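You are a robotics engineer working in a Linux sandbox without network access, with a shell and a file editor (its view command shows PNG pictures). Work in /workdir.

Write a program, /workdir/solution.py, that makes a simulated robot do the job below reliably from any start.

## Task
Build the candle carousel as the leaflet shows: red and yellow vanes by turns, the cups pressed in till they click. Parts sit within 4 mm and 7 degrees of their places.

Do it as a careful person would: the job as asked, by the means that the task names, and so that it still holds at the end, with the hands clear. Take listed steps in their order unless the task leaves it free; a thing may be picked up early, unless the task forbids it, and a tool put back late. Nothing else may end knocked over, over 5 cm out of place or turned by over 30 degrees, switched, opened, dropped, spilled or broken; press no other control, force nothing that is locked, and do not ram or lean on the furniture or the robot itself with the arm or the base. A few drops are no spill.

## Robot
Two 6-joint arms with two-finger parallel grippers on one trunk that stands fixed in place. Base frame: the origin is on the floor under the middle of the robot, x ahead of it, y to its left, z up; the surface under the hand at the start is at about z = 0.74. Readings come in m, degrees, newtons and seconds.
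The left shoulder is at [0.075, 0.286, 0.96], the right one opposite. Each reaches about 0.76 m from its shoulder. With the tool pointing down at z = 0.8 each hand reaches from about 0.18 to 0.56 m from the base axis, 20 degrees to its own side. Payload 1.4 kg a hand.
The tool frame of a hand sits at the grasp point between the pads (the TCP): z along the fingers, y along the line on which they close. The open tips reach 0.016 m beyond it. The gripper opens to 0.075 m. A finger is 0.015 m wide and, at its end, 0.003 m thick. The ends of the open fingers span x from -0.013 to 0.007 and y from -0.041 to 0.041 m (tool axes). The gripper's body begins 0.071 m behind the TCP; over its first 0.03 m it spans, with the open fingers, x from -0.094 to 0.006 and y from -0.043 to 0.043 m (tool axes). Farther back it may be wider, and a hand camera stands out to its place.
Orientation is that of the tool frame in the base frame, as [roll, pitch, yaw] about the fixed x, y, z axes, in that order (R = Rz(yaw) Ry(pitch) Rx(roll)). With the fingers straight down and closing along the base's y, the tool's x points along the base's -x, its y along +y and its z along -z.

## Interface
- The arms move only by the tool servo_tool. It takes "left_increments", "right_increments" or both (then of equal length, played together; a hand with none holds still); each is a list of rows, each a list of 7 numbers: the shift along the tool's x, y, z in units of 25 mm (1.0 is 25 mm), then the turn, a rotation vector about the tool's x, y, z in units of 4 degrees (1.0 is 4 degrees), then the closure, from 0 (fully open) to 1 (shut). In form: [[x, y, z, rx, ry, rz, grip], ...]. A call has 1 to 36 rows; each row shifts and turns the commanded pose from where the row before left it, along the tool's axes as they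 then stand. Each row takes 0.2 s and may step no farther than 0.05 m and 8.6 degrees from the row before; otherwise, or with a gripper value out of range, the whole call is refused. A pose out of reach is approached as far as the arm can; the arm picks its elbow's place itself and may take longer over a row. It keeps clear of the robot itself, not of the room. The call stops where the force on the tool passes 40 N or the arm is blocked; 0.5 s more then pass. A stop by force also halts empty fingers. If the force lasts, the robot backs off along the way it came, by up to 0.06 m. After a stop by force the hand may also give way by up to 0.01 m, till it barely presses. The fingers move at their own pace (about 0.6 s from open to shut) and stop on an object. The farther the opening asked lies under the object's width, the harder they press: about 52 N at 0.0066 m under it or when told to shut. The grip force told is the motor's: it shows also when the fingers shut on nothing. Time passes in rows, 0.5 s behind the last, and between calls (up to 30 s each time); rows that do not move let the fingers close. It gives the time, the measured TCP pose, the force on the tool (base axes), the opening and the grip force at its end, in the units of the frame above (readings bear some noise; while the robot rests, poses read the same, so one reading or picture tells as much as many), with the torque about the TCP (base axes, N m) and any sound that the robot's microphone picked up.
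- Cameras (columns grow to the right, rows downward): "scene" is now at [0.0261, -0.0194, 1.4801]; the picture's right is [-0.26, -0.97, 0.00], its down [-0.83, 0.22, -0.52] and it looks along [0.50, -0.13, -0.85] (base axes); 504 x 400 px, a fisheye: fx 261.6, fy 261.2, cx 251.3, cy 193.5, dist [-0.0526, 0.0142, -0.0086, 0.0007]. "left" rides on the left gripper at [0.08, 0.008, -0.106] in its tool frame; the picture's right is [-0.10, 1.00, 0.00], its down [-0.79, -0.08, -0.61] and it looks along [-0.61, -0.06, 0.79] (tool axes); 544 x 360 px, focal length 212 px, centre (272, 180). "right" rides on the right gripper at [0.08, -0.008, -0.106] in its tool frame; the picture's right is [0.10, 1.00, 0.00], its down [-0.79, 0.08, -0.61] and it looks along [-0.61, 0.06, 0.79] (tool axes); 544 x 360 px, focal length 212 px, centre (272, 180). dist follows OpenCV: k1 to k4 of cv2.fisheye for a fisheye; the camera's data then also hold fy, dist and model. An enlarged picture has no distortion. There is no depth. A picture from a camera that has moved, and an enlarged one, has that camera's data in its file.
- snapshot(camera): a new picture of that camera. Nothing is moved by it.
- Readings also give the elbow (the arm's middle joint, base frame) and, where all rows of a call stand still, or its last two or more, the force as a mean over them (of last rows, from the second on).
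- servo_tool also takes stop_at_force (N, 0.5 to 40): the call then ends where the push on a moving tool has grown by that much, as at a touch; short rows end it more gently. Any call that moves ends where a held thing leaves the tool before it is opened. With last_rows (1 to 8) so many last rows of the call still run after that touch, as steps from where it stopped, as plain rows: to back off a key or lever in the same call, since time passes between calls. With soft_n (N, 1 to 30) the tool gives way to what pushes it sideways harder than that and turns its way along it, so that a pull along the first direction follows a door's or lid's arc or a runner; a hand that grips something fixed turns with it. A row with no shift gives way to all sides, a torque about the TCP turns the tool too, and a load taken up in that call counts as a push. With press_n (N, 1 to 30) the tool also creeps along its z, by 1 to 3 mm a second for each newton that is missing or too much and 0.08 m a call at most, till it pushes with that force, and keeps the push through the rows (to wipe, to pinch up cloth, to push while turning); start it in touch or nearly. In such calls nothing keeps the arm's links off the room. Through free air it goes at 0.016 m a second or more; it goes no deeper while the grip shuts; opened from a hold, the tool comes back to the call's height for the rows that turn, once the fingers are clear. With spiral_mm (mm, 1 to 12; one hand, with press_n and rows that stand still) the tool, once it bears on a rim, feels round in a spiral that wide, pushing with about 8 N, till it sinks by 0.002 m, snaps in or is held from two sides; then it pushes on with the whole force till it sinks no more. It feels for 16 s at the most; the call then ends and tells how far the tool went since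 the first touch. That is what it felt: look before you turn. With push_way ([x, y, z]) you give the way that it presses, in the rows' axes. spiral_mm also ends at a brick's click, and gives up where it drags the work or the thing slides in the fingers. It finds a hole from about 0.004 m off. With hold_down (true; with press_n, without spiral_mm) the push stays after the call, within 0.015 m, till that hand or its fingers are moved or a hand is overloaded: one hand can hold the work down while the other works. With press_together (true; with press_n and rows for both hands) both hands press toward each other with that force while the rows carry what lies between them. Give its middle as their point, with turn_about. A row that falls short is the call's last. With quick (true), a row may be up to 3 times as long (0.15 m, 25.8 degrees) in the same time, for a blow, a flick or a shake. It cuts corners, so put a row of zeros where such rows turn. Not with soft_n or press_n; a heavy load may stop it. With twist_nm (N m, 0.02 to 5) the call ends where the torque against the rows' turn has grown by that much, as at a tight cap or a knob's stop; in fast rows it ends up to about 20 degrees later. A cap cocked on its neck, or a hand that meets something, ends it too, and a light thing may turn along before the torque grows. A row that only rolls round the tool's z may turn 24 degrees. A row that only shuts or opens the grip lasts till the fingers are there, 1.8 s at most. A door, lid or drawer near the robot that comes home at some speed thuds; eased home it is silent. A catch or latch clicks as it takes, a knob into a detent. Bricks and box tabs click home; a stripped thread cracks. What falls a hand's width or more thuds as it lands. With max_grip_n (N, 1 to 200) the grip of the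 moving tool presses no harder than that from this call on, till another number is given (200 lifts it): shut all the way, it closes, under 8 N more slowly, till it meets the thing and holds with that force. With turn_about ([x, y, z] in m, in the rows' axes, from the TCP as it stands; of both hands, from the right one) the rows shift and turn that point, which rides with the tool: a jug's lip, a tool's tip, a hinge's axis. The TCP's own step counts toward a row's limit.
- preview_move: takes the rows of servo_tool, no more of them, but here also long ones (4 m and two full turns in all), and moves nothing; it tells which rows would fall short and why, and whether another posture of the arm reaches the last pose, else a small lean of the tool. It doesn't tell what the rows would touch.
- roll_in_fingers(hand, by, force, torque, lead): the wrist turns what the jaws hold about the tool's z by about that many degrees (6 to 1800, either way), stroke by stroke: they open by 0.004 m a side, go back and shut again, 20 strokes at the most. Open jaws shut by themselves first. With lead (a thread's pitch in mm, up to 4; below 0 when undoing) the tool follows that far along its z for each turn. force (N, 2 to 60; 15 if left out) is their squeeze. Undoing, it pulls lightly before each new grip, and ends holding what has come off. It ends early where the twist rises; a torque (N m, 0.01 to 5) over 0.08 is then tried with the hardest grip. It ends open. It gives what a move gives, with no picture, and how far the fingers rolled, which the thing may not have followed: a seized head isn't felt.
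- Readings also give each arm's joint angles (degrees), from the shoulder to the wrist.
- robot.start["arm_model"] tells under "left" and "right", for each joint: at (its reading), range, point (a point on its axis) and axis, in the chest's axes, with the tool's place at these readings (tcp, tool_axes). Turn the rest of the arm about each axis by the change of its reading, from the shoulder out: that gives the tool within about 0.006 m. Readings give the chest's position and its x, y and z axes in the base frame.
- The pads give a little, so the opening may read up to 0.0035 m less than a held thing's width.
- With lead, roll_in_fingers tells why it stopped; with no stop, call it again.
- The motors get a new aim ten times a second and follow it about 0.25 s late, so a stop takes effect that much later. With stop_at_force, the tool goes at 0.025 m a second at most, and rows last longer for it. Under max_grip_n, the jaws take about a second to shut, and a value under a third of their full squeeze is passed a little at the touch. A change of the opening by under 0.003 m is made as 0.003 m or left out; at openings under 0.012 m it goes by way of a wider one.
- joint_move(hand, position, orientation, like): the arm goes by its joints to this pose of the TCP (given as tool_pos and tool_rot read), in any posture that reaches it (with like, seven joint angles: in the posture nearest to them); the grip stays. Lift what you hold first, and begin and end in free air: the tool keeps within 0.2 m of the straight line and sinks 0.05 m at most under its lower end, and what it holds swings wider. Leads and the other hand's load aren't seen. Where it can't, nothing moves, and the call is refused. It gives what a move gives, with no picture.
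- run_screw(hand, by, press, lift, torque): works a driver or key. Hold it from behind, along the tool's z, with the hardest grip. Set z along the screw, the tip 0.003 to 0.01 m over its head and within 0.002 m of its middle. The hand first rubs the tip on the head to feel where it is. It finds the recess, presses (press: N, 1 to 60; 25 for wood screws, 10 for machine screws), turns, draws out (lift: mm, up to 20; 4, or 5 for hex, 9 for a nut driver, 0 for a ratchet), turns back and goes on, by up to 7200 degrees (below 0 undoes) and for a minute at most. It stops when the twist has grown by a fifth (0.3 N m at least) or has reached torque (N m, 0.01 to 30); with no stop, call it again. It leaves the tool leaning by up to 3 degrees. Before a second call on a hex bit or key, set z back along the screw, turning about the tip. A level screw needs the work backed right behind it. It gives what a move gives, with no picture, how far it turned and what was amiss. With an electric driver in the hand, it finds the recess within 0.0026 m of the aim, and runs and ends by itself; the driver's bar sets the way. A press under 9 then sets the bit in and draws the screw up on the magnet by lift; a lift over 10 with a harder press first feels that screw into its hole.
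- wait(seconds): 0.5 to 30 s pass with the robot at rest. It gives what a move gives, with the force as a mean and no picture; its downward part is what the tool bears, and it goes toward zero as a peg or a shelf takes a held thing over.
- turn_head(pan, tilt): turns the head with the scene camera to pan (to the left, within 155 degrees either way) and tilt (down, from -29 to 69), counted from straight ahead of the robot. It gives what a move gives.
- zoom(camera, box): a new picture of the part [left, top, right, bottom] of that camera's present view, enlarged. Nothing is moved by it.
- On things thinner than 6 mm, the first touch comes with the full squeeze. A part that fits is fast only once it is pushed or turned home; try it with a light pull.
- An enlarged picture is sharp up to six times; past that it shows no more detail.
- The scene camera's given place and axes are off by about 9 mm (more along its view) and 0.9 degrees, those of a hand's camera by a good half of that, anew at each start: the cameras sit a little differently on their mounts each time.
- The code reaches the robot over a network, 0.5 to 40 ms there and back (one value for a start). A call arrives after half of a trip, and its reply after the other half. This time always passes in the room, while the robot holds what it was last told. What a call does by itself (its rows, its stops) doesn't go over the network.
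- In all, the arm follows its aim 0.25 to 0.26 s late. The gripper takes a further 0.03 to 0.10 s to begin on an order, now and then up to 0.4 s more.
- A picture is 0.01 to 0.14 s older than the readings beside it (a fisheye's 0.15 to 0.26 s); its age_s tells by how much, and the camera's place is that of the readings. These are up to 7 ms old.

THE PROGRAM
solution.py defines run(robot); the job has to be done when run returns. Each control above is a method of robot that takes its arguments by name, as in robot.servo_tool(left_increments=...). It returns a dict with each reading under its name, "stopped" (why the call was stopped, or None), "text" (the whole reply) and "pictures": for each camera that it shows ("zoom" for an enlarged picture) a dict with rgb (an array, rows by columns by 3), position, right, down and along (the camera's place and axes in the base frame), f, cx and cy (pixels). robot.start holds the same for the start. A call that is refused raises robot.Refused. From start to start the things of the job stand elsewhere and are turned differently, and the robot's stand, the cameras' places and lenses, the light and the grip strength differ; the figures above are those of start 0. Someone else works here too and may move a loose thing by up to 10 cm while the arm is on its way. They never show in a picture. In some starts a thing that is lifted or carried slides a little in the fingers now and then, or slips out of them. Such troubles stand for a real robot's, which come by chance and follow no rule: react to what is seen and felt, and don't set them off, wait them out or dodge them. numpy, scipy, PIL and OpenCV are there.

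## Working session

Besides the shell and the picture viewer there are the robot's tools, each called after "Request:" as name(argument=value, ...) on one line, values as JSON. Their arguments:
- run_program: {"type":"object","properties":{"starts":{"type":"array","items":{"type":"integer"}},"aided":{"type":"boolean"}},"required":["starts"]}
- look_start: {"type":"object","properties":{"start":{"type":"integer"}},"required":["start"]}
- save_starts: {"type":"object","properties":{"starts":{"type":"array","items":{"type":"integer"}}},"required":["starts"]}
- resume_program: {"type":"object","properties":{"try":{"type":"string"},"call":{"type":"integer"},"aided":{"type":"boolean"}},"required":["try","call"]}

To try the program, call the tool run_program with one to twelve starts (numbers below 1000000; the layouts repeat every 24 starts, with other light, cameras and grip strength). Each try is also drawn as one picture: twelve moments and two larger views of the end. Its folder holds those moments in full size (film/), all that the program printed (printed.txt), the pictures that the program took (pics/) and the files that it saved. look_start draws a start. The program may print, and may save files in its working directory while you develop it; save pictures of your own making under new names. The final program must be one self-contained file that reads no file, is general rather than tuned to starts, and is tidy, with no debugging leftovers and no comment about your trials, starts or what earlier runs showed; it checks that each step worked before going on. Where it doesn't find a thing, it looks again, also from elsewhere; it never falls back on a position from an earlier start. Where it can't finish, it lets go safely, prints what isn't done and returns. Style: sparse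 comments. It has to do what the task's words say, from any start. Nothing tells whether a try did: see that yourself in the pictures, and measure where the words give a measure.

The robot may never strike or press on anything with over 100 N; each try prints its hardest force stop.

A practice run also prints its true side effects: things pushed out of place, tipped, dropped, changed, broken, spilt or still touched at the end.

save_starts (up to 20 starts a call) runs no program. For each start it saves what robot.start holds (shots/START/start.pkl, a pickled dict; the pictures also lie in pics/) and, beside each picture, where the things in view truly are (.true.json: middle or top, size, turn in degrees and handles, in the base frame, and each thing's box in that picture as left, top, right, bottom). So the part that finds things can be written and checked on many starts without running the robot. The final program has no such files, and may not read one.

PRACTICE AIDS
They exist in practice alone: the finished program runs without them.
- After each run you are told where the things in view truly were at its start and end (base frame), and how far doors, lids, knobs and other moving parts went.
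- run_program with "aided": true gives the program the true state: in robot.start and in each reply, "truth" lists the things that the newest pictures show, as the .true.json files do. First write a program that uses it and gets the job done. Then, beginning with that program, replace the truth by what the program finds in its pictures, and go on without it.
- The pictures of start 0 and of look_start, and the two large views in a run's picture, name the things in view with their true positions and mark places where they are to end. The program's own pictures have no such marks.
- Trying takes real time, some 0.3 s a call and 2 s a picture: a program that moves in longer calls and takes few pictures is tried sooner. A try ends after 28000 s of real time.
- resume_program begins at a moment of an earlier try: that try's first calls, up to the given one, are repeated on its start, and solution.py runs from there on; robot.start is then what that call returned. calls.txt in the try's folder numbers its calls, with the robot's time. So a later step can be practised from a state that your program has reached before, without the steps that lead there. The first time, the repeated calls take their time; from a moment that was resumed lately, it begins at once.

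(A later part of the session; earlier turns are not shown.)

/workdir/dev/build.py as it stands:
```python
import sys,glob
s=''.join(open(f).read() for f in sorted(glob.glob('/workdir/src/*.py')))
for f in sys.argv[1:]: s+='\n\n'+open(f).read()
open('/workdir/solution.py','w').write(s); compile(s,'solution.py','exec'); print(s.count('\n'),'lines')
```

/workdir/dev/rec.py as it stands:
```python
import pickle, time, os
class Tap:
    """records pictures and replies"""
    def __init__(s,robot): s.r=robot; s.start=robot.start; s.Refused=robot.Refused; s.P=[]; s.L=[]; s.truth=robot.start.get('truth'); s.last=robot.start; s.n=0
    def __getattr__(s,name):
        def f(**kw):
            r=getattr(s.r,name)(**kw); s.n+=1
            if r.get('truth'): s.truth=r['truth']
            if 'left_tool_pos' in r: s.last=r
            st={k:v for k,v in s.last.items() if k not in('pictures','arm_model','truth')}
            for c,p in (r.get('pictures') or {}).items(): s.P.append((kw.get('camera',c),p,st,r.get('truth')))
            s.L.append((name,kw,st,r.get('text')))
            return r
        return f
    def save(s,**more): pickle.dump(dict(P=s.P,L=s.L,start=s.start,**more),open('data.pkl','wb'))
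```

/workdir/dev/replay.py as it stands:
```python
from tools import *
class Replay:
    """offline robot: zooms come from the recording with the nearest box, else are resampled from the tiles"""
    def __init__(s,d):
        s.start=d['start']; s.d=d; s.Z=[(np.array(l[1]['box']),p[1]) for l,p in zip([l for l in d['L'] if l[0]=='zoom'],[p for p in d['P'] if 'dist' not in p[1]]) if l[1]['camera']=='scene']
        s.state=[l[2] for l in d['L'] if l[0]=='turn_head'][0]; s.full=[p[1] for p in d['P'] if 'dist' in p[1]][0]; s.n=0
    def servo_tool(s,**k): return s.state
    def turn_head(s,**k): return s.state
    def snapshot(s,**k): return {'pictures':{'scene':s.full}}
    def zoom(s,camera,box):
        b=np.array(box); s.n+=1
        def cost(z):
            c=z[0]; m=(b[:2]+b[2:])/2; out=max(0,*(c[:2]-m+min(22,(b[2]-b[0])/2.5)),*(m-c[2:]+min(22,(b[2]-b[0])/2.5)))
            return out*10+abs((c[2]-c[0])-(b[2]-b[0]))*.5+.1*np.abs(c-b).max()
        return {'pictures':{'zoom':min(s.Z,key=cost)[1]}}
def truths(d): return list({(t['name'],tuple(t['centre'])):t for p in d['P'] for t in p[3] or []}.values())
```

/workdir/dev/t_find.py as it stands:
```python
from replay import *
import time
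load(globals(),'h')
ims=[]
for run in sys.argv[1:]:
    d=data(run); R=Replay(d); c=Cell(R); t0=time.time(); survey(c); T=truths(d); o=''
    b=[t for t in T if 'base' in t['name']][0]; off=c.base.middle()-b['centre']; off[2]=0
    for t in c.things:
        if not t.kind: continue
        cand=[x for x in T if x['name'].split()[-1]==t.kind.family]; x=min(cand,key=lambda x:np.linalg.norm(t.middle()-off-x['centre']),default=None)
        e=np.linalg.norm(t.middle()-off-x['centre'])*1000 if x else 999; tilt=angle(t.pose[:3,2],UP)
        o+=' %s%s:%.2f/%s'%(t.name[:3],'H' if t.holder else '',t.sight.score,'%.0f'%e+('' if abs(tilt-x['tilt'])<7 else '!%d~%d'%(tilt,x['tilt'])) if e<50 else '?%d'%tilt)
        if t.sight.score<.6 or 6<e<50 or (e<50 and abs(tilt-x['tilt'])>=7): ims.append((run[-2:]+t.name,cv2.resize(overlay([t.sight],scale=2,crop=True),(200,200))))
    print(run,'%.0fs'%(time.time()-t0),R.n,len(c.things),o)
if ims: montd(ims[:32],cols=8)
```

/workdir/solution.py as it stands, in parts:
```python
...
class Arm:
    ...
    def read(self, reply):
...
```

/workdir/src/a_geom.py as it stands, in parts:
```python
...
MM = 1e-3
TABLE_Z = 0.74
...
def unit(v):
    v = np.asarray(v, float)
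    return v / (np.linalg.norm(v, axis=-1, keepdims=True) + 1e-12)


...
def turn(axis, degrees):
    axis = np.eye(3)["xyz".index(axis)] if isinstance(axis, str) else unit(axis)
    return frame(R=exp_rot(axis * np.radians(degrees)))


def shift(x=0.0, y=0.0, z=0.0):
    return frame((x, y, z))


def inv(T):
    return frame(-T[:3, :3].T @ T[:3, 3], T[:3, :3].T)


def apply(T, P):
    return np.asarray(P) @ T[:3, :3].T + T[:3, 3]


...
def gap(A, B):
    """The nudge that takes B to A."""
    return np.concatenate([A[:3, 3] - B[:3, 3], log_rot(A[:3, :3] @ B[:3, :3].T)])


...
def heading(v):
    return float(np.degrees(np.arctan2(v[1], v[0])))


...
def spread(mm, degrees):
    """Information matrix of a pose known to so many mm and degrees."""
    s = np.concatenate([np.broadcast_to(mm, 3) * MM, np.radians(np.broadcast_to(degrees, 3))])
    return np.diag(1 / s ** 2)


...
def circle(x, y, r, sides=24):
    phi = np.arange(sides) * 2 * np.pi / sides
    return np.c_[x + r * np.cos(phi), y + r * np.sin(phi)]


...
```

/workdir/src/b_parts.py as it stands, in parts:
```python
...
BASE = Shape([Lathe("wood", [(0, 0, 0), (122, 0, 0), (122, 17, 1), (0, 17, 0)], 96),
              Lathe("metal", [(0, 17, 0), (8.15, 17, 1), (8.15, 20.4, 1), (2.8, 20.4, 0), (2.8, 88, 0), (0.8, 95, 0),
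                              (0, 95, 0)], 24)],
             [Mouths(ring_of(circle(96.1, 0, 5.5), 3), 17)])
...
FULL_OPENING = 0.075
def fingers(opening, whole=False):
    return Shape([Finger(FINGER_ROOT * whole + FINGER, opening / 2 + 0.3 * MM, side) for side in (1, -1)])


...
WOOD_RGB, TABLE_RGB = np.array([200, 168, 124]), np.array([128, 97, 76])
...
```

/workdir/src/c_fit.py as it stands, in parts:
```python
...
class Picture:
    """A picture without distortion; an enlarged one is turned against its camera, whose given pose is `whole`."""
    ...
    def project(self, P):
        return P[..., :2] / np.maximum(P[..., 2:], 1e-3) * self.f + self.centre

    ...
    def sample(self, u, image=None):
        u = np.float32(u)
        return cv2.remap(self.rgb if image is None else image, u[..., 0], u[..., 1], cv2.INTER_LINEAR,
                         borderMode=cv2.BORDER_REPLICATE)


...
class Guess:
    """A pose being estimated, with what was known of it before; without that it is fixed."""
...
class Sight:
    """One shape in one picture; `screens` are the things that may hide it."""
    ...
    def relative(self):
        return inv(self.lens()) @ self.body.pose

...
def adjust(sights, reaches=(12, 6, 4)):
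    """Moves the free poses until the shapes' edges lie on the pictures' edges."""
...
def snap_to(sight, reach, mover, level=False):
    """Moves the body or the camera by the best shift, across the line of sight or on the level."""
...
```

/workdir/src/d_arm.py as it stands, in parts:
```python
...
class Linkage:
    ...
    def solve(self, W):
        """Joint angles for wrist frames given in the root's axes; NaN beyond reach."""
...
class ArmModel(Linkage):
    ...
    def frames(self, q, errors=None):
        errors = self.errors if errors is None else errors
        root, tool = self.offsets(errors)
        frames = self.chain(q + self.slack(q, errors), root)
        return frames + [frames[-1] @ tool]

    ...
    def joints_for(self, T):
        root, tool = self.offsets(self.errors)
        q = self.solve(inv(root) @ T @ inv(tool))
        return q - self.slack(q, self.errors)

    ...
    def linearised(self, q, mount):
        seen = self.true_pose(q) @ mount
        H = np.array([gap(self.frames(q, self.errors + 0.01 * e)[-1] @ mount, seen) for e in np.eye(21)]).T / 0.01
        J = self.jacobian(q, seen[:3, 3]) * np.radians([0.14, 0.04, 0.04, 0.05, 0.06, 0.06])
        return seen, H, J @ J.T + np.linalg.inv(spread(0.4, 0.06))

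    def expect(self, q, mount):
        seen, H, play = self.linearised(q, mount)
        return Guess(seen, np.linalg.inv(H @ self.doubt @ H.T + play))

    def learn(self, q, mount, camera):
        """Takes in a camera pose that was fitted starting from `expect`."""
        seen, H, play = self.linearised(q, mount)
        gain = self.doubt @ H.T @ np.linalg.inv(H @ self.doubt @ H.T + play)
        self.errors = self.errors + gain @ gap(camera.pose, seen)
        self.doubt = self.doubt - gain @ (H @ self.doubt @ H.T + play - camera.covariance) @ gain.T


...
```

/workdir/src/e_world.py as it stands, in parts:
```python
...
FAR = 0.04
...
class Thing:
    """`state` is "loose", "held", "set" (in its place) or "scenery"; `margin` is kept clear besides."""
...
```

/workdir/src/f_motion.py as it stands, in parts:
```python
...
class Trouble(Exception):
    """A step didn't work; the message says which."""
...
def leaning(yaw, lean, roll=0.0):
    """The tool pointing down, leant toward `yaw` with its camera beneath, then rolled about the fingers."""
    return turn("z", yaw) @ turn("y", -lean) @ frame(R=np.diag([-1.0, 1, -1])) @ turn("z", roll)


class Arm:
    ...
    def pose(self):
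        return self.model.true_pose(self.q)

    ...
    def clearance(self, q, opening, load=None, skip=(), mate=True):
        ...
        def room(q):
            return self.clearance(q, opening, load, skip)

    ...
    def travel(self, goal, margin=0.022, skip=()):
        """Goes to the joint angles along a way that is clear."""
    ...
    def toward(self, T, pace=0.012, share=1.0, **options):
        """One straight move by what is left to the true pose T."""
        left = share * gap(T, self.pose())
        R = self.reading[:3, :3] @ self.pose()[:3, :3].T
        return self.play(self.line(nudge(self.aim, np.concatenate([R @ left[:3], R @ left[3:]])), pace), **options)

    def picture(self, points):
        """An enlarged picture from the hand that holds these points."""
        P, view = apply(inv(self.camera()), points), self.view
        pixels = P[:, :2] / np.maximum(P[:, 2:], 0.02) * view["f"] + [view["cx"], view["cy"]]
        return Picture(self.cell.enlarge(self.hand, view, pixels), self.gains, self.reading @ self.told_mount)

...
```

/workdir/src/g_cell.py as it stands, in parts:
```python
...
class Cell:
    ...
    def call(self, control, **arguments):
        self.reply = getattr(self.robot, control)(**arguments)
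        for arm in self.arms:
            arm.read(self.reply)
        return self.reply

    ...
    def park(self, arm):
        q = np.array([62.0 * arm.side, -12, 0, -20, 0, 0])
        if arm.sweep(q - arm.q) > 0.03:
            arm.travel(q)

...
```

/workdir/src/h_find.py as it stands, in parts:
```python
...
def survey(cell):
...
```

Request:
run_program(starts=[2,3,6,7,8,11], aided=true)

```text
start 2: the program ran to its end; ended at 19 s after 18 calls; force stops 0; side effects: none; picture: runs/013_start2/film.png
truly, at the start (base frame, m): carousel base middle [0.454, 0.032, 0.789], turned -102.0 degrees; carousel turntable middle [0.303, -0.405, 0.836], turned 156.0 degrees; peg pumpkin middle [0.265, -0.103, 0.765], turned 81.0 degrees; slim candle middle [0.465, 0.422, 0.787], turned -101.0 degrees; peg pumpkin middle [0.428, -0.4, 0.765], turned -65.0 degrees; slim candle middle [0.451, 0.348, 0.787], turned -101.0 degrees; peg pumpkin middle [0.287, -0.172, 0.765], turned 149.0 degrees; slim candle middle [0.437, 0.275, 0.787], turned -101.0 degrees; fan hub middle [0.379, -0.198, 0.764], turned -104.0 degrees; red leaf vane middle [0.553, 0.494, 0.755], turned -113.0 degrees; yellow leaf vane middle [0.541, 0.255, 0.767], turned -10.0 degrees; red leaf vane middle [0.555, 0.328, 0.767], turned -10.0 degrees; yellow leaf vane middle [0.718, -0.095, 0.747], turned 27.0 degrees; red leaf vane middle [0.569, -0.25, 0.766], turned 0.0 degrees; yellow leaf vane middle [0.724, -0.316, 0.747], turned -48.0 degrees; candle cup middle [0.305, 0.403, 0.757], turned 1.0 degrees
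truly, at the end (base frame, m): carousel base middle [0.454, 0.032, 0.789], turned -102.0 degrees; carousel turntable middle [0.303, -0.405, 0.836], turned 156.0 degrees; peg pumpkin middle [0.265, -0.103, 0.765], turned 81.0 degrees; slim candle middle [0.465, 0.422, 0.787], turned -101.0 degrees; peg pumpkin middle [0.428, -0.4, 0.765], turned -65.0 degrees; slim candle middle [0.451, 0.348, 0.787], turned -101.0 degrees; peg pumpkin middle [0.287, -0.172, 0.765], turned 149.0 degrees; slim candle middle [0.437, 0.275, 0.787], turned -101.0 degrees; fan hub middle [0.379, -0.198, 0.764], turned -104.0 degrees; red leaf vane middle [0.553, 0.494, 0.755], turned -113.0 degrees; yellow leaf vane middle [0.541, 0.255, 0.767], turned -10.0 degrees; red leaf vane middle [0.555, 0.328, 0.767], turned -10.0 degrees; yellow leaf vane middle [0.718, -0.095, 0.747], turned 27.0 degrees; red leaf vane middle [0.569, -0.25, 0.766], turned 0.0 degrees; yellow leaf vane middle [0.724, -0.316, 0.747], turned -48.0 degrees; candle cup middle [0.305, 0.403, 0.757], turned 1.0 degrees
19 things 12.0s

start 3: the program ran to its end; ended at 17 s after 16 calls; force stops 0; side effects: none; picture: runs/013_start3/film.png
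truly, at the start (base frame, m): carousel base middle [0.482, 0.086, 0.789], turned -59.0 degrees; carousel turntable middle [0.374, -0.323, 0.836], turned 85.0 degrees; peg pumpkin middle [0.718, -0.291, 0.765], turned 107.0 degrees; slim candle middle [0.452, 0.455, 0.787], turned -90.0 degrees; peg pumpkin middle [0.506, -0.361, 0.765], turned 105.0 degrees; slim candle middle [0.452, 0.38, 0.787], turned -90.0 degrees; peg pumpkin middle [0.397, -0.183, 0.765], turned -175.0 degrees; slim candle middle [0.452, 0.305, 0.787], turned -90.0 degrees; fan hub middle [0.319, -0.137, 0.764], turned 47.0 degrees; red leaf vane middle [0.505, 0.574, 0.747], turned 161.0 degrees; yellow leaf vane middle [0.558, 0.305, 0.767], turned 0.0 degrees; red leaf vane middle [0.558, 0.38, 0.767], turned 0.0 degrees; yellow leaf vane middle [0.619, -0.125, 0.766], turned 0.0 degrees; red leaf vane middle [0.619, -0.2, 0.766], turned 0.0 degrees; yellow leaf vane middle [0.638, -0.381, 0.747], turned 12.0 degrees; candle cup middle [0.328, 0.498, 0.757], turned -178.0 degrees
truly, at the end (base frame, m): carousel base middle [0.482, 0.086, 0.789], turned -59.0 degrees; carousel turntable middle [0.374, -0.323, 0.836], turned 85.0 degrees; peg pumpkin middle [0.718, -0.291, 0.765], turned 107.0 degrees; slim candle middle [0.452, 0.455, 0.787], turned -90.0 degrees; peg pumpkin middle [0.506, -0.361, 0.765], turned 105.0 degrees; slim candle middle [0.452, 0.38, 0.787], turned -90.0 degrees; peg pumpkin middle [0.397, -0.183, 0.765], turned -175.0 degrees; slim candle middle [0.452, 0.305, 0.787], turned -90.0 degrees; fan hub middle [0.319, -0.137, 0.764], turned 47.0 degrees; red leaf vane middle [0.505, 0.574, 0.747], turned 161.0 degrees; yellow leaf vane middle [0.558, 0.305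, 0.767], turned 0.0 degrees; red leaf vane middle [0.558, 0.38, 0.767], turned 0.0 degrees; yellow leaf vane middle [0.619, -0.125, 0.766], turned 0.0 degrees; red leaf vane middle [0.619, -0.2, 0.766], turned 0.0 degrees; yellow leaf vane middle [0.638, -0.381, 0.747], turned 12.0 degrees; candle cup middle [0.328, 0.498, 0.757], turned -178.0 degrees
21 things 11.4s

start 6: the program ran to its end; ended at 19 s after 20 calls; force stops 0; side effects: none; picture: runs/013_start6/film.png
truly, at the start (base frame, m): carousel base middle [0.494, -0.006, 0.789], turned -77.0 degrees; carousel turntable middle [0.406, -0.489, 0.836], turned -69.0 degrees; peg pumpkin middle [0.339, -0.309, 0.765], turned 18.0 degrees; slim candle middle [0.467, 0.344, 0.787], turned -87.0 degrees; peg pumpkin middle [0.403, -0.366, 0.765], turned 145.0 degrees; slim candle middle [0.47, 0.269, 0.787], turned -87.0 degrees; peg pumpkin middle [0.429, -0.245, 0.754], turned -108.0 degrees; slim candle middle [0.473, 0.194, 0.787], turned -87.0 degrees; fan hub middle [0.365, -0.21, 0.764], turned -83.0 degrees; red leaf vane middle [0.545, 0.464, 0.747], turned -11.0 degrees; yellow leaf vane middle [0.579, 0.198, 0.767], turned 3.0 degrees; red leaf vane middle [0.576, 0.273, 0.767], turned 3.0 degrees; yellow leaf vane middle [0.772, -0.174, 0.747], turned 26.0 degrees; red leaf vane middle [0.607, -0.296, 0.766], turned -6.0 degrees; yellow leaf vane middle [0.713, -0.336, 0.747], turned -64.0 degrees; candle cup middle [0.354, 0.432, 0.757], turned 133.0 degrees
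truly, at the end (base frame, m): carousel base middle [0.494, -0.006, 0.789], turned -77.0 degrees; carousel turntable middle [0.406, -0.489, 0.836], turned -69.0 degrees; peg pumpkin middle [0.339, -0.309, 0.765], turned 18.0 degrees; slim candle middle [0.467, 0.344, 0.787], turned -87.0 degrees; peg pumpkin middle [0.403, -0.366, 0.765], turned 145.0 degrees; slim candle middle [0.47, 0.269, 0.787], turned -87.0 degrees; peg pumpkin middle [0.429, -0.245, 0.754], turned -108.0 degrees; slim candle middle [0.473, 0.194, 0.787], turned -87.0 degrees; fan hub middle [0.365, -0.21, 0.764], turned -83.0 degrees; red leaf vane middle [0.545, 0.464, 0.747], turned -11.0 degrees; yellow leaf vane middle [0.579, 0.198, 0.767], turned 3.0 degrees; red leaf vane middle [0.576, 0.273, 0.767], turned 3.0 degrees; yellow leaf vane middle [0.772, -0.174, 0.747], turned 26.0 degrees; red leaf vane middle [0.607, -0.296, 0.766], turned -6.0 degrees; yellow leaf vane middle [0.713, -0.336, 0.747], turned -64.0 degrees; candle cup middle [0.354, 0.432, 0.757], turned 133.0 degrees
21 things 13.2s

start 7: the program ran to its end; ended at 18 s after 18 calls; force stops 0; side effects: none; picture: runs/013_start7/film.png
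truly, at the start (base frame, m): carousel base middle [0.514, 0.033, 0.789], turned -88.0 degrees; carousel turntable middle [0.388, -0.433, 0.836], turned 157.0 degrees; peg pumpkin middle [0.548, -0.431, 0.765], turned -2.0 degrees; slim candle middle [0.526, 0.403, 0.787], turned -116.0 degrees; peg pumpkin middle [0.687, -0.141, 0.765], turned 109.0 degrees; slim candle middle [0.494, 0.335, 0.787], turned -116.0 degrees; peg pumpkin middle [0.366, -0.246, 0.755], turned 176.0 degrees; slim candle middle [0.461, 0.268, 0.787], turned -116.0 degrees; fan hub middle [0.297, -0.195, 0.764], turned -149.0 degrees; red leaf vane middle [0.622, 0.356, 0.767], turned -26.0 degrees; yellow leaf vane middle [0.556, 0.221, 0.767], turned -26.0 degrees; red leaf vane middle [0.589, 0.288, 0.767], turned -26.0 degrees; yellow leaf vane middle [0.558, -0.136, 0.766], turned 1.0 degrees; red leaf vane middle [0.559, -0.211, 0.766], turned 1.0 degrees; yellow leaf vane middle [0.711, -0.259, 0.747], turned 69.0 degrees; candle cup middle [0.363, 0.521, 0.757], turned -174.0 degrees
truly, at the end (base frame, m): carousel base middle [0.514, 0.033, 0.789], turned -88.0 degrees; carousel turntable middle [0.388, -0.433, 0.836], turned 157.0 degrees; peg pumpkin middle [0.548, -0.431, 0.765], turned -2.0 degrees; slim candle middle [0.526, 0.403, 0.787], turned -116.0 degrees; peg pumpkin middle [0.687, -0.141, 0.765], turned 109.0 degrees; slim candle middle [0.494, 0.335, 0.787], turned -116.0 degrees; peg pumpkin middle [0.366, -0.246, 0.755], turned 176.0 degrees; slim candle middle [0.461, 0.268, 0.787], turned -116.0 degrees; fan hub middle [0.297, -0.195, 0.764], turned -149.0 degrees; red leaf vane middle [0.622, 0.356, 0.767], turned -26.0 degrees; yellow leaf vane middle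 [0.556, 0.221, 0.767], turned -26.0 degrees; red leaf vane middle [0.589, 0.288, 0.767], turned -26.0 degrees; yellow leaf vane middle [0.558, -0.136, 0.766], turned 1.0 degrees; red leaf vane middle [0.559, -0.211, 0.766], turned 1.0 degrees; yellow leaf vane middle [0.711, -0.259, 0.747], turned 69.0 degrees; candle cup middle [0.363, 0.521, 0.757], turned -174.0 degrees
20 things 11.6s

start 8: the program ran to its end; ended at 19 s after 21 calls; force stops 0; side effects: none; picture: runs/013_start8/film.png
truly, at the start (base frame, m): carousel base middle [0.487, -0.004, 0.789], turned -88.0 degrees; carousel turntable middle [0.38, -0.453, 0.836], turned -12.0 degrees; peg pumpkin middle [0.505, -0.225, 0.775], turned -90.0 degrees; slim candle middle [0.514, 0.337, 0.787], turned -84.0 degrees; peg pumpkin middle [0.404, -0.2, 0.765], turned -163.0 degrees; slim candle middle [0.522, 0.263, 0.787], turned -84.0 degrees; peg pumpkin middle [0.539, -0.452, 0.765], turned 108.0 degrees; slim candle middle [0.529, 0.188, 0.787], turned -84.0 degrees; fan hub middle [0.308, -0.237, 0.764], turned -118.0 degrees; red leaf vane middle [0.529, 0.479, 0.747], turned 27.0 degrees; yellow leaf vane middle [0.635, 0.199, 0.767], turned 6.0 degrees; red leaf vane middle [0.627, 0.274, 0.767], turned 6.0 degrees; yellow leaf vane middle [0.701, -0.135, 0.747], turned 104.0 degrees; red leaf vane middle [0.724, -0.247, 0.747], turned 33.0 degrees; yellow leaf vane middle [0.756, -0.388, 0.748], turned -137.0 degrees; candle cup middle [0.471, 0.383, 0.756], turned 62.0 degrees
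truly, at the end (base frame, m): carousel base middle [0.487, -0.004, 0.789], turned -88.0 degrees; carousel turntable middle [0.38, -0.453, 0.836], turned -12.0 degrees; peg pumpkin middle [0.505, -0.225, 0.775], turned -90.0 degrees; slim candle middle [0.514, 0.337, 0.787], turned -84.0 degrees; peg pumpkin middle [0.404, -0.2, 0.765], turned -163.0 degrees; slim candle middle [0.522, 0.263, 0.787], turned -84.0 degrees; peg pumpkin middle [0.539, -0.452, 0.765], turned 108.0 degrees; slim candle middle [0.529, 0.188, 0.787], turned -84.0 degrees; fan hub middle [0.308, -0.237, 0.764], turned -118.0 degrees; red leaf vane middle [0.529, 0.479, 0.747], turned 27.0 degrees; yellow leaf vane middle [0.635, 0.199, 0.767], turned 6.0 degrees; red leaf vane middle [0.627, 0.274, 0.767], turned 6.0 degrees; yellow leaf vane middle [0.701, -0.135, 0.747], turned 104.0 degrees; red leaf vane middle [0.724, -0.247, 0.747], turned 33.0 degrees; yellow leaf vane middle [0.756, -0.388, 0.748], turned -137.0 degrees; candle cup middle [0.471, 0.383, 0.756], turned 62.0 degrees
20 things 12.6s

start 11: the program ran to its end; ended at 18 s after 18 calls; force stops 0; side effects: none; picture: runs/013_start11/film.png
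truly, at the start (base frame, m): carousel base middle [0.514, 0.038, 0.789], turned -64.0 degrees; carousel turntable middle [0.353, -0.458, 0.836], turned 83.0 degrees; peg pumpkin middle [0.311, -0.256, 0.765], turned -135.0 degrees; slim candle middle [0.421, 0.417, 0.787], turned -88.0 degrees; peg pumpkin middle [0.496, -0.413, 0.765], turned 177.0 degrees; slim candle middle [0.424, 0.342, 0.787], turned -88.0 degrees; peg pumpkin middle [0.376, -0.271, 0.765], turned 46.0 degrees; slim candle middle [0.426, 0.267, 0.787], turned -88.0 degrees; fan hub middle [0.377, -0.18, 0.764], turned -67.0 degrees; red leaf vane middle [0.528, 0.42, 0.767], turned 2.0 degrees; yellow leaf vane middle [0.532, 0.27, 0.767], turned 2.0 degrees; red leaf vane middle [0.53, 0.345, 0.767], turned 2.0 degrees; yellow leaf vane middle [0.569, -0.175, 0.766], turned 0.0 degrees; red leaf vane middle [0.569, -0.25, 0.766], turned 0.0 degrees; yellow leaf vane middle [0.69, -0.34, 0.747], turned 121.0 degrees; candle cup middle [0.324, 0.446, 0.756], turned -128.0 degrees
truly, at the end (base frame, m): carousel base middle [0.514, 0.038, 0.789], turned -64.0 degrees; carousel turntable middle [0.353, -0.458, 0.836], turned 83.0 degrees; peg pumpkin middle [0.311, -0.256, 0.765], turned -135.0 degrees; slim candle middle [0.421, 0.417, 0.787], turned -88.0 degrees; peg pumpkin middle [0.496, -0.413, 0.765], turned 177.0 degrees; slim candle middle [0.424, 0.342, 0.787], turned -88.0 degrees; peg pumpkin middle [0.376, -0.271, 0.765], turned 46.0 degrees; slim candle middle [0.426, 0.267, 0.787], turned -88.0 degrees; fan hub middle [0.377, -0.18, 0.764], turned -67.0 degrees; red leaf vane middle [0.528, 0.42, 0.767], turned 2.0 degrees; yellow leaf vane middle [0.532, 0.27, 0.767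], turned 2.0 degrees; red leaf vane middle [0.53, 0.345, 0.767], turned 2.0 degrees; yellow leaf vane middle [0.569, -0.175, 0.766], turned 0.0 degrees; red leaf vane middle [0.569, -0.25, 0.766], turned 0.0 degrees; yellow leaf vane middle [0.69, -0.34, 0.747], turned 121.0 degrees; candle cup middle [0.324, 0.446, 0.756], turned -128.0 degrees
21 things 12.4s
```

```bash
cd /workdir/dev && python3 t_find.py 013_start2 013_start3 013_start6 013_start7 013_start8 013_start11
```

```text
013_start2 10s 14 19  tur:0.79/3 redH:0.80/4 red:0.78/17 pum:0.69/15!60~0 pum:0.63/1 pum:0.62/2 yelH:0.84/3 yel:0.66/3 canH:0.68/4 canH:0.66/4 canH:0.66/5 cup:0.77/?0 cup:0.75/5 cup:0.73/?0 hub:0.87/1
013_start3 9s 12 21  tur:0.78/2 redH:0.85/11 redH:0.78/3 red:0.77/4 pum:0.68/12!57~0 pum:0.66/3 pum:0.65/12!56~0 yelH:0.89/10 yel:0.86/2 yelH:0.82/3 canH:0.65/3 canH:0.64/3 canH:0.63/3 cup:0.76/?0 cup:0.75/?0 cup:0.75/2 hub:0.86/2
013_start6 9s 16 21  tur:0.80/8 red:0.85/5 redH:0.80/4 redH:0.79/5 pum:0.73/6!63~73 pum:0.67/8!49~0 pum:0.65/6 yel:0.83/6 yelH:0.83/5 yel:0.61/6 canH:0.68/4 canH:0.67/4 canH:0.65/5 cup:0.76/?0 cup:0.74/5 cup:0.73/?0 hub:0.87/4
013_start7 10s 14 20  tur:0.79/2 redH:0.79/4 redH:0.77/2 redH:0.73/3 pum:0.71/2!62~71 pum:0.69/17!64~0 pum:0.64/14!60~0 yel:0.91/1 yelH:0.85/3 yelH:0.83/2 canH:0.72/3 canH:0.69/4 canH:0.65/4 cup:0.75/?0 cup:0.73/?0 cup:0.72/5
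013_start8 10s 17 20  tur:0.77/9 red:0.83/7 red:0.83/7 redH:0.78/7 pum:0.72/11!56~0 pum:0.69/5 pumH:0.66/5 yel:0.91/5 yel:0.85/11 yelH:0.82/6 canH:0.70/5 canH:0.69/5 canH:0.68/7 cup:0.76/?41 cup:0.73/?0 cup:0.55/23
013_start11 8s 14 21  tur:0.80/1 redH:0.79/2 redH:0.78/3 redH:0.78/2 pum:0.67/1 pum:0.64/1 pum:0.64/2 yelH:0.85/3 yel:0.83/2 yelH:0.81/2 canH:0.70/3 canH:0.69/3 canH:0.68/3 cup:0.79/3 cup:0.77/?0 cup:0.74/?0 hub:0.89/1
```

View /tmp/m.png

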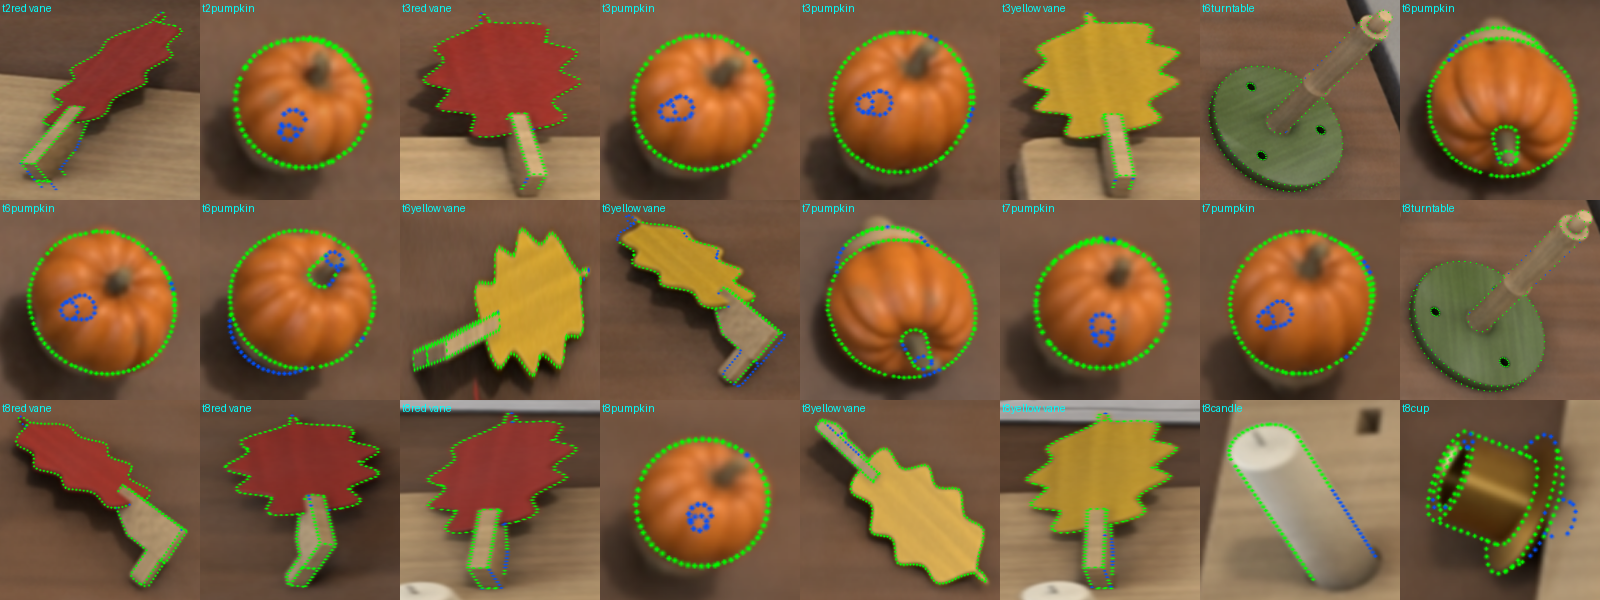

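```bash
cd /workdir; for d in runs/013_*; do ls -l --time-style=full-iso $d/calls.txt $d/data.pkl | awk '{print $7,$9}'; done; ls -l --time-style=full-iso solution.py; cat runs/013_start2/calls.txt | cut -c1-150; python3 - <<'E'
import json
print(open('/workdir/shots/6/pics/000_scene.true.json').read()[:1500])
E
```

```text
00:00:00.000000000 runs/013_start11/calls.txt
00:48:27.141010399 runs/013_start11/data.pkl
00:00:00.000000000 runs/013_start2/calls.txt
00:47:50.845012029 runs/013_start2/data.pkl
00:00:00.000000000 runs/013_start3/calls.txt
00:48:26.769010415 runs/013_start3/data.pkl
00:00:00.000000000 runs/013_start6/calls.txt
00:48:02.069011525 runs/013_start6/data.pkl
00:00:00.000000000 runs/013_start7/calls.txt
00:47:56.545011773 runs/013_start7/data.pkl
00:00:00.000000000 runs/013_start8/calls.txt
00:48:00.973011574 runs/013_start8/data.pkl
-rw-r--r-- 1 agent agent 63136 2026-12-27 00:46:21.167100063 +0000 solution.py
1 3.2 s servo_tool
2 6.1 s servo_tool
3 7.3 s turn_head
4 7.4 s snapshot
5 7.4 s zoom
6 7.5 s zoom
7 7.5 s zoom
8 9.7 s zoom
9 10.3 s zoom
10 10.9 s zoom
11 11.4 s zoom
12 12.8 s zoom
13 15.8 s zoom
14 16.4 s zoom
15 16.7 s zoom
16 17.6 s zoom
17 18.2 s zoom
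18 19.1 s zoom
{"time_s": 0.0, "things": [{"name": "carousel base", "centre": [0.494, -0.006, 0.789], "size": [0.243, 0.243, 0.098], "yaw": -77.0, "tilt": 0, "foot_top_z": [0.74, 0.838], "box": [175, 168, 247, 233]}, {"name": "carousel turntable", "centre": [0.406, -0.489, 0.836], "size": [0.121, 0.122, 0.191], "yaw": -69.0, "tilt": 0, "foot_top_z": [0.74, 0.931], "box": [334, 153, 369, 204]}, {"name": "peg pumpkin", "centre": [0.339, -0.309, 0.765], "size": [0.033, 0.032, 0.05], "yaw": 18.0, "tilt": 0, "foot_top_z": [0.74, 0.79], "box": [309, 209, 319, 220]}, {"name": "slim candle", "centre": [0.467, 0.344, 0.787], "size": [0.016, 0.016, 0.082], "yaw": -87.0, "tilt": 0, "foot_top_z": [0.746, 0.828], "box": [106, 215, 117, 227]}, {"name": "peg pumpkin", "centre": [0.403, -0.366, 0.765], "size": [0.033, 0.032, 0.05], "yaw": 145.0, "tilt": 0, "foot_top_z": [0.74, 0.79], "box": [316, 188, 326, 199]}, {"name": "slim candle", "centre": [0.47, 0.269, 0.787], "size": [0.016, 0.016, 0.082], "yaw": -87.0, "tilt": 0, "foot_top_z": [0.746, 0.828], "box": [125, 210, 136, 222]}, {"name": "peg pumpkin", "centre": [0.429, -0.245, 0.754], "size": [0.033, 0.032, 0.05], "yaw": -108.0, "tilt": 73, "foot_top_z": [0.726, 0.783], "box": [281, 192, 290, 203]}, {"name": "slim candle", "centre": [0.473, 0.194, 0.787], "size": [0.016, 0.016, 0.082], "yaw": -87.0, "tilt": 0, "foot_top_z": [0.746, 0.828], "box": [146, 204, 156, 217]}, {"name": "fan hub", "centre": [0.365, -0.21, 0.764], "size": [0.058, 0.058, 0.048], 
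```

```bash
cd /workdir
cat > src/i_look.py <<'E'


# ---------------------------------------------------------------- looking from the hands

def outlooks(arm, point, distances, leans=(-10, 75), count=300, jitter=0.15):
    """Joint angles, picked at random, at which the hand's camera looks at the point."""
    random, poses = arm.random, []
    facing = heading(point - arm.model.root[:3, 3])
    for _ in range(count):
        T = leaning(facing + random.uniform(-55, 55), random.uniform(*leans), random.uniform(-1, 1) ** 3 * 200)
        ahead = unit([*random.uniform(-jitter, jitter, 2), 1]) * random.uniform(*distances)
        poses.append(shift(*(point - apply(T @ arm.mount, ahead))) @ T)
    q = arm.model.joints_for(np.array(poses))
    return q[arm.model.room(q) > 8]


def telling_views(arm, point, count):
    """Views of the base that tell the most about the arm."""
    q = outlooks(arm, point, (0.2, 0.3), (-15, 50), 900)
    q = q[(arm.clearance(q, FULL_OPENING) >= FAR) & (arm.model.frames(q)[-1][:, 2, 3] > TABLE_Z + 0.12)]
    q = q[(arm.model.frames(q)[-1] @ arm.mount)[:, 2, 2] < -0.55][:70]
    models, doubt, views = [arm.model.linearised(x, arm.mount)[1:] for x in q], arm.model.doubt, []
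    for _ in range(count):
        best = int(np.argmax([np.linalg.slogdet(H @ doubt @ H.T + play)[1] for H, play in models]))
        H, play = models[best]
        doubt = doubt - doubt @ H.T @ np.linalg.solve(H @ doubt @ H.T + play, H @ doubt)
        views.append(q[best])
    return sorted(views, key=lambda x: x[5])


def seat_camera(arm, shots):
    """Finds the camera's place on the hand from the fingers in its pictures."""
    camera = Guess(arm.told_mount, spread(4.5, 0.4))
    sights = [Sight(picture, camera, fingers(opening), Guess(np.eye(4))) for picture, _, opening in shots]
    snap_to(sights[0], 24, camera)
    adjust(sights, (16, 10, 6, 4))
    if np.median([s.score for s in sights]) < 0.45:
        raise Trouble(f"the {arm.hand} camera doesn't show its fingers")
    arm.mount = camera.pose
    return sights


def sight_base(cell, arm, picture, q, opening):
    """Fits the hand's camera to the base, and lets the arm's model learn from that."""
    sights = []
    for roll in (0, -4, 4):
        camera = arm.model.expect(q, arm.mount)
        screens = [Thing("fingers", fingers(opening, True), camera.pose @ inv(arm.mount))]
        camera.pose = camera.pose @ turn("z", roll)
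        sight = Sight(picture, camera, BASE, Guess(cell.base.pose), screens, 400)
        for reach, reaches in ((36, (12,)), (8, (8, 5, 4))):
            snap_to(sight, reach, camera)
            adjust([sight], reaches)
            screens[0].pose = camera.pose @ inv(arm.mount)
        sights.append(sight)
    sight = max(sights, key=lambda s: s.score)
    if sight.score > 0.55:
        arm.model.learn(q, arm.mount, sight.camera)
    return sight


def calibrate(cell, arm):
    shots, top = [], apply(cell.base.pose, [0, 0, 17 * MM])
    for i, q in enumerate(telling_views(arm, top, 7)):
        arm.asked = (0.075, 0.045, 0.02)[i % 3]
        arm.travel(q, 0.035)
        cell.call("wait", seconds=0.5)
        data = cell.robot.snapshot(camera=arm.hand)["pictures"][arm.hand]
        shots.append((Picture(data), arm.q, arm.opening))
    arm.asked = FULL_OPENING
    arm.own = seat_camera(arm, shots)
    arm.sights = sights = [sight_base(cell, arm, *shot) for shot in shots]
    sights = [s for s in sights if s.score > 0.55]
    if len(sights) < 4:
        raise Trouble(f"the {arm.hand} camera doesn't show the base")
    spots = np.c_[circle(0, 0, 0.06), np.full(24, 17 * MM)]
    wood = np.vstack([s.picture.sample(s.picture.project(apply(s.relative(), spots))[None])[0] for s in sights])
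    arm.gains = WOOD_RGB / np.median(wood, 0)
    cell.park(arm)
E
python3 - <<'E'
s=open('/workdir/src/f_motion.py').read()
s=s.replace('''    def picture(self, points):
        """An enlarged picture from the hand''','''    def reach(self, T, tolerance=0.6 * MM, tries=8, **options):
        """Closes in on the true pose T; tells whether it got there."""
        for i in range(tries + 1):
            left = gap(T, self.pose())
            if max(np.linalg.norm(left[:3]), 0.06 * np.linalg.norm(left[3:])) < tolerance:
                return True
            if i == tries or self.toward(T, share=0.8 if i else 1.0, **options):
                return False

    def picture(self, points):
        """An enlarged picture from the hand''')
open('/workdir/src/f_motion.py','w').write(s)
E
cat > dev/x_cal.py <<'E'
def run(robot):
    robot=Tap(robot); c=Cell(robot); t0=time.process_time(); np.set_printoptions(precision=2,suppress=True,linewidth=170)
    try:
        survey(c)
        for a in c.arms:
            calibrate(c,a)
            print(a.hand,np.array([s.score for s in a.own]),np.array([s.score for s in a.sights]),a.gains,gap(a.mount,a.told_mount)*([1000]*3+[57.3]*3))
            print(a.model.errors)
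        a=c.arms[1]; top=apply(c.base.pose,[0,0,.017]); rnd=np.random.default_rng(1); E=[]
        for k in range(4):
            T=shift(*(top+[-.04,-.04,.09]))@leaning(35,25+10*k)
            a.travel(a.model.joints_for(T))
            for j in range(4):
                T=shift(*(rnd.normal(size=3)*[.001,.003,.008,.002][j]))@T; o=[]
                for i in range(7):
                    a.toward(T,share=.8 if i else 1); e=gap(T,a.pose()); o.append('%.1f,%.1f,%.1f/%.1f'%(*(e[:3]*1000),np.degrees(np.linalg.norm(e[3:]))))
                E.append(' '.join(o))
            p=Picture(robot.snapshot(camera='right')['pictures']['right'],a.gains); before=a.camera(); s=sight_base(c,a,p,a.q,a.opening)
            print('check %.2f'%s.score,gap(s.camera.pose@inv(a.mount),before@inv(a.mount))*([1000]*3+[57.3]*3))
        open('fine.txt','w').write('\n'.join(E))
    finally: robot.save()
    print(len(c.things),'things %.1fs'%(time.process_time()-t0))
E
python3 dev/build.py dev/rec.py dev/x_cal.py
```

```text
1480 lines
```

Request:
run_program(starts=[1,4], aided=true)

```text
start 1: the program ran to its end; ended at 173 s after 183 calls; force stops 0; side effects: none; picture: runs/014_start1/film.png
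truly, at the start (base frame, m): carousel base middle [0.485, -0.026, 0.789], turned -101.0 degrees; carousel turntable middle [0.312, -0.461, 0.836], turned 31.0 degrees; peg pumpkin middle [0.326, -0.304, 0.765], turned 83.0 degrees; slim candle middle [0.431, 0.341, 0.787], turned -88.0 degrees; peg pumpkin middle [0.291, -0.213, 0.765], turned 126.0 degrees; slim candle middle [0.433, 0.266, 0.787], turned -88.0 degrees; peg pumpkin middle [0.357, -0.218, 0.765], turned 12.0 degrees; slim candle middle [0.436, 0.191, 0.787], turned -88.0 degrees; fan hub middle [0.453, -0.501, 0.764], turned 160.0 degrees; red leaf vane middle [0.551, 0.382, 0.751], turned -39.0 degrees; yellow leaf vane middle [0.542, 0.195, 0.767], turned 2.0 degrees; red leaf vane middle [0.54, 0.27, 0.767], turned 2.0 degrees; yellow leaf vane middle [0.616, -0.262, 0.766], turned -17.0 degrees; red leaf vane middle [0.594, -0.334, 0.766], turned -17.0 degrees; candle cup middle [0.27, 0.423, 0.757], turned 172.0 degrees; candle cup middle [0.282, 0.315, 0.757], turned -106.0 degrees
truly, at the end (base frame, m): carousel base middle [0.485, -0.026, 0.789], turned -101.0 degrees; carousel turntable middle [0.312, -0.461, 0.836], turned 31.0 degrees; peg pumpkin middle [0.326, -0.304, 0.765], turned 83.0 degrees; slim candle middle [0.431, 0.341, 0.787], turned -88.0 degrees; peg pumpkin middle [0.291, -0.213, 0.765], turned 126.0 degrees; slim candle middle [0.433, 0.266, 0.787], turned -88.0 degrees; peg pumpkin middle [0.357, -0.218, 0.765], turned 12.0 degrees; slim candle middle [0.436, 0.191, 0.787], turned -88.0 degrees; red leaf vane middle [0.551, 0.382, 0.751], turned -39.0 degrees; yellow leaf vane middle [0.542, 0.195, 0.767], turned 2.0 degrees; red leaf vane middle [0.54, 0.27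, 0.767], turned 2.0 degrees; yellow leaf vane middle [0.616, -0.262, 0.766], turned -17.0 degrees; red leaf vane middle [0.594, -0.334, 0.766], turned -17.0 degrees; yellow leaf vane middle [0.573, -0.406, 0.766], turned -17.0 degrees; candle cup middle [0.27, 0.423, 0.757], turned 172.0 degrees; candle cup middle [0.282, 0.315, 0.757], turned -106.0 degrees
left [0.55 0.57 0.63 0.72 0.62 0.59 0.71] [0.93 0.9  0.95 0.85 0.8  0.83 0.82] [0.9  0.88 0.89] [-1.05  5.53  3.71 -0.71  1.04 -0.07]
[  0.54  -0.23   0.09  -2.74  -1.51   0.66 -33.53  -0.53  -1.75   0.59  -0.26   0.13  -1.33  -0.83  -2.56   0.28  -0.95  -0.01   0.15   0.07   0.17]
right [0.63 0.63 0.56 0.55 0.52 0.67 0.58] [0.8  0.79 0.78 0.8  0.79 0.71 0.75] [1.12 1.14 1.13] [-3.23  0.92  1.66  0.3   1.26  0.18]
[  0.28   0.04   0.7   -1.78  -0.44   1.04 -23.54  -3.16   1.94  -0.53  -0.38   0.06  -1.52   0.03  -0.53  -0.16  -0.75  -0.02   0.04   0.02   0.32]
check 0.87 [-0.36 -0.39 -0.79  0.04 -0.09  0.1 ]
check 0.87 [-0.53  0.06 -0.7   0.05  0.01  0.14]
check 0.83 [-0.21  0.23 -0.43  0.   -0.02  0.05]
check 0.79 [ 0.12 -0.32 -0.11 -0.   -0.05 -0.09]
21 things 20.4s

start 4: the program ran to its end; ended at 174 s after 180 calls; force stops 0; side effects: none; picture: runs/014_start4/film.png
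truly, at the start (base frame, m): carousel base middle [0.464, 0.084, 0.789], turned -84.0 degrees; carousel turntable middle [0.375, -0.392, 0.836], turned -102.0 degrees; peg pumpkin middle [0.29, -0.199, 0.765], turned 138.0 degrees; slim candle middle [0.438, 0.442, 0.787], turned -88.0 degrees; peg pumpkin middle [0.679, -0.341, 0.765], turned 66.0 degrees; slim candle middle [0.44, 0.367, 0.787], turned -88.0 degrees; peg pumpkin middle [0.469, -0.259, 0.775], turned -97.0 degrees; slim candle middle [0.443, 0.292, 0.787], turned -88.0 degrees; fan hub middle [0.362, -0.124, 0.764], turned -160.0 degrees; red leaf vane middle [0.497, 0.545, 0.747], turned 24.0 degrees; yellow leaf vane middle [0.549, 0.295, 0.767], turned 2.0 degrees; red leaf vane middle [0.546, 0.37, 0.767], turned 2.0 degrees; yellow leaf vane middle [0.599, -0.123, 0.766], turned -7.0 degrees; red leaf vane middle [0.59, -0.198, 0.766], turned -7.0 degrees; yellow leaf vane middle [0.49, -0.432, 0.747], turned -64.0 degrees; candle cup middle [0.288, 0.564, 0.757], turned 83.0 degrees
truly, at the end (base frame, m): carousel base middle [0.464, 0.084, 0.789], turned -84.0 degrees; peg pumpkin middle [0.29, -0.199, 0.765], turned 138.0 degrees; slim candle middle [0.438, 0.442, 0.787], turned -88.0 degrees; peg pumpkin middle [0.679, -0.341, 0.765], turned 66.0 degrees; slim candle middle [0.44, 0.367, 0.787], turned -88.0 degrees; peg pumpkin middle [0.469, -0.259, 0.775], turned -97.0 degrees; slim candle middle [0.443, 0.292, 0.787], turned -88.0 degrees; fan hub middle [0.362, -0.124, 0.764], turned -160.0 degrees; red leaf vane middle [0.497, 0.545, 0.747], turned 24.0 degrees; yellow leaf vane middle [0.549, 0.295, 0.767], turned 2.0 degrees; red leaf vane middle [0.546, 0.37, 0.767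], turned 2.0 degrees; yellow leaf vane middle [0.599, -0.123, 0.766], turned -7.0 degrees; red leaf vane middle [0.59, -0.198, 0.766], turned -7.0 degrees; candle cup middle [0.288, 0.564, 0.757], turned 83.0 degrees; candle cup middle [0.383, 0.365, 0.767], turned 92.0 degrees; candle cup middle [0.264, 0.246, 0.757], turned 84.0 degrees
left [0.72 0.74 0.74 0.75 0.69 0.42 0.75] [0.72 0.68 0.67 0.66 0.68 0.66 0.72] [1.1  1.11 1.1 ] [-3.34  1.01  3.89 -0.22  0.89  0.14]
[ -0.6   -0.23  -0.46  -4.32  -1.71  -1.18 -20.39  12.95  -0.92   0.37  -0.04  -0.15  -1.85  -0.29  -1.18   0.2   -0.67   0.03   0.1    0.05   0.25]
right [0.6  0.57 0.69 0.73 0.45 0.27 0.68] [0.69 0.61 0.62 0.7  0.57 0.58 0.66] [1.03 1.06 1.07] [ 10.01  -0.16 -17.23   0.16   0.24  -0.01]
[ 0.52 -0.15 -0.36  0.67 -0.01  1.58  1.21 -2.34 -0.95 -0.42  0.22  0.13 -1.24 -0.17 -0.59 -0.24 -0.91 -0.04  0.06  0.07  0.23]
check 0.67 [-0.44 -0.16 -0.99  0.17 -0.07 -0.05]
check 0.65 [-0.24  0.19 -0.59  0.11  0.02  0.01]
check 0.67 [-0.13  0.05 -0.22 -0.03  0.    0.01]
check 0.64 [ 0.09  0.64  0.17 -0.01 -0.03  0.04]
21 things 20.0s
```

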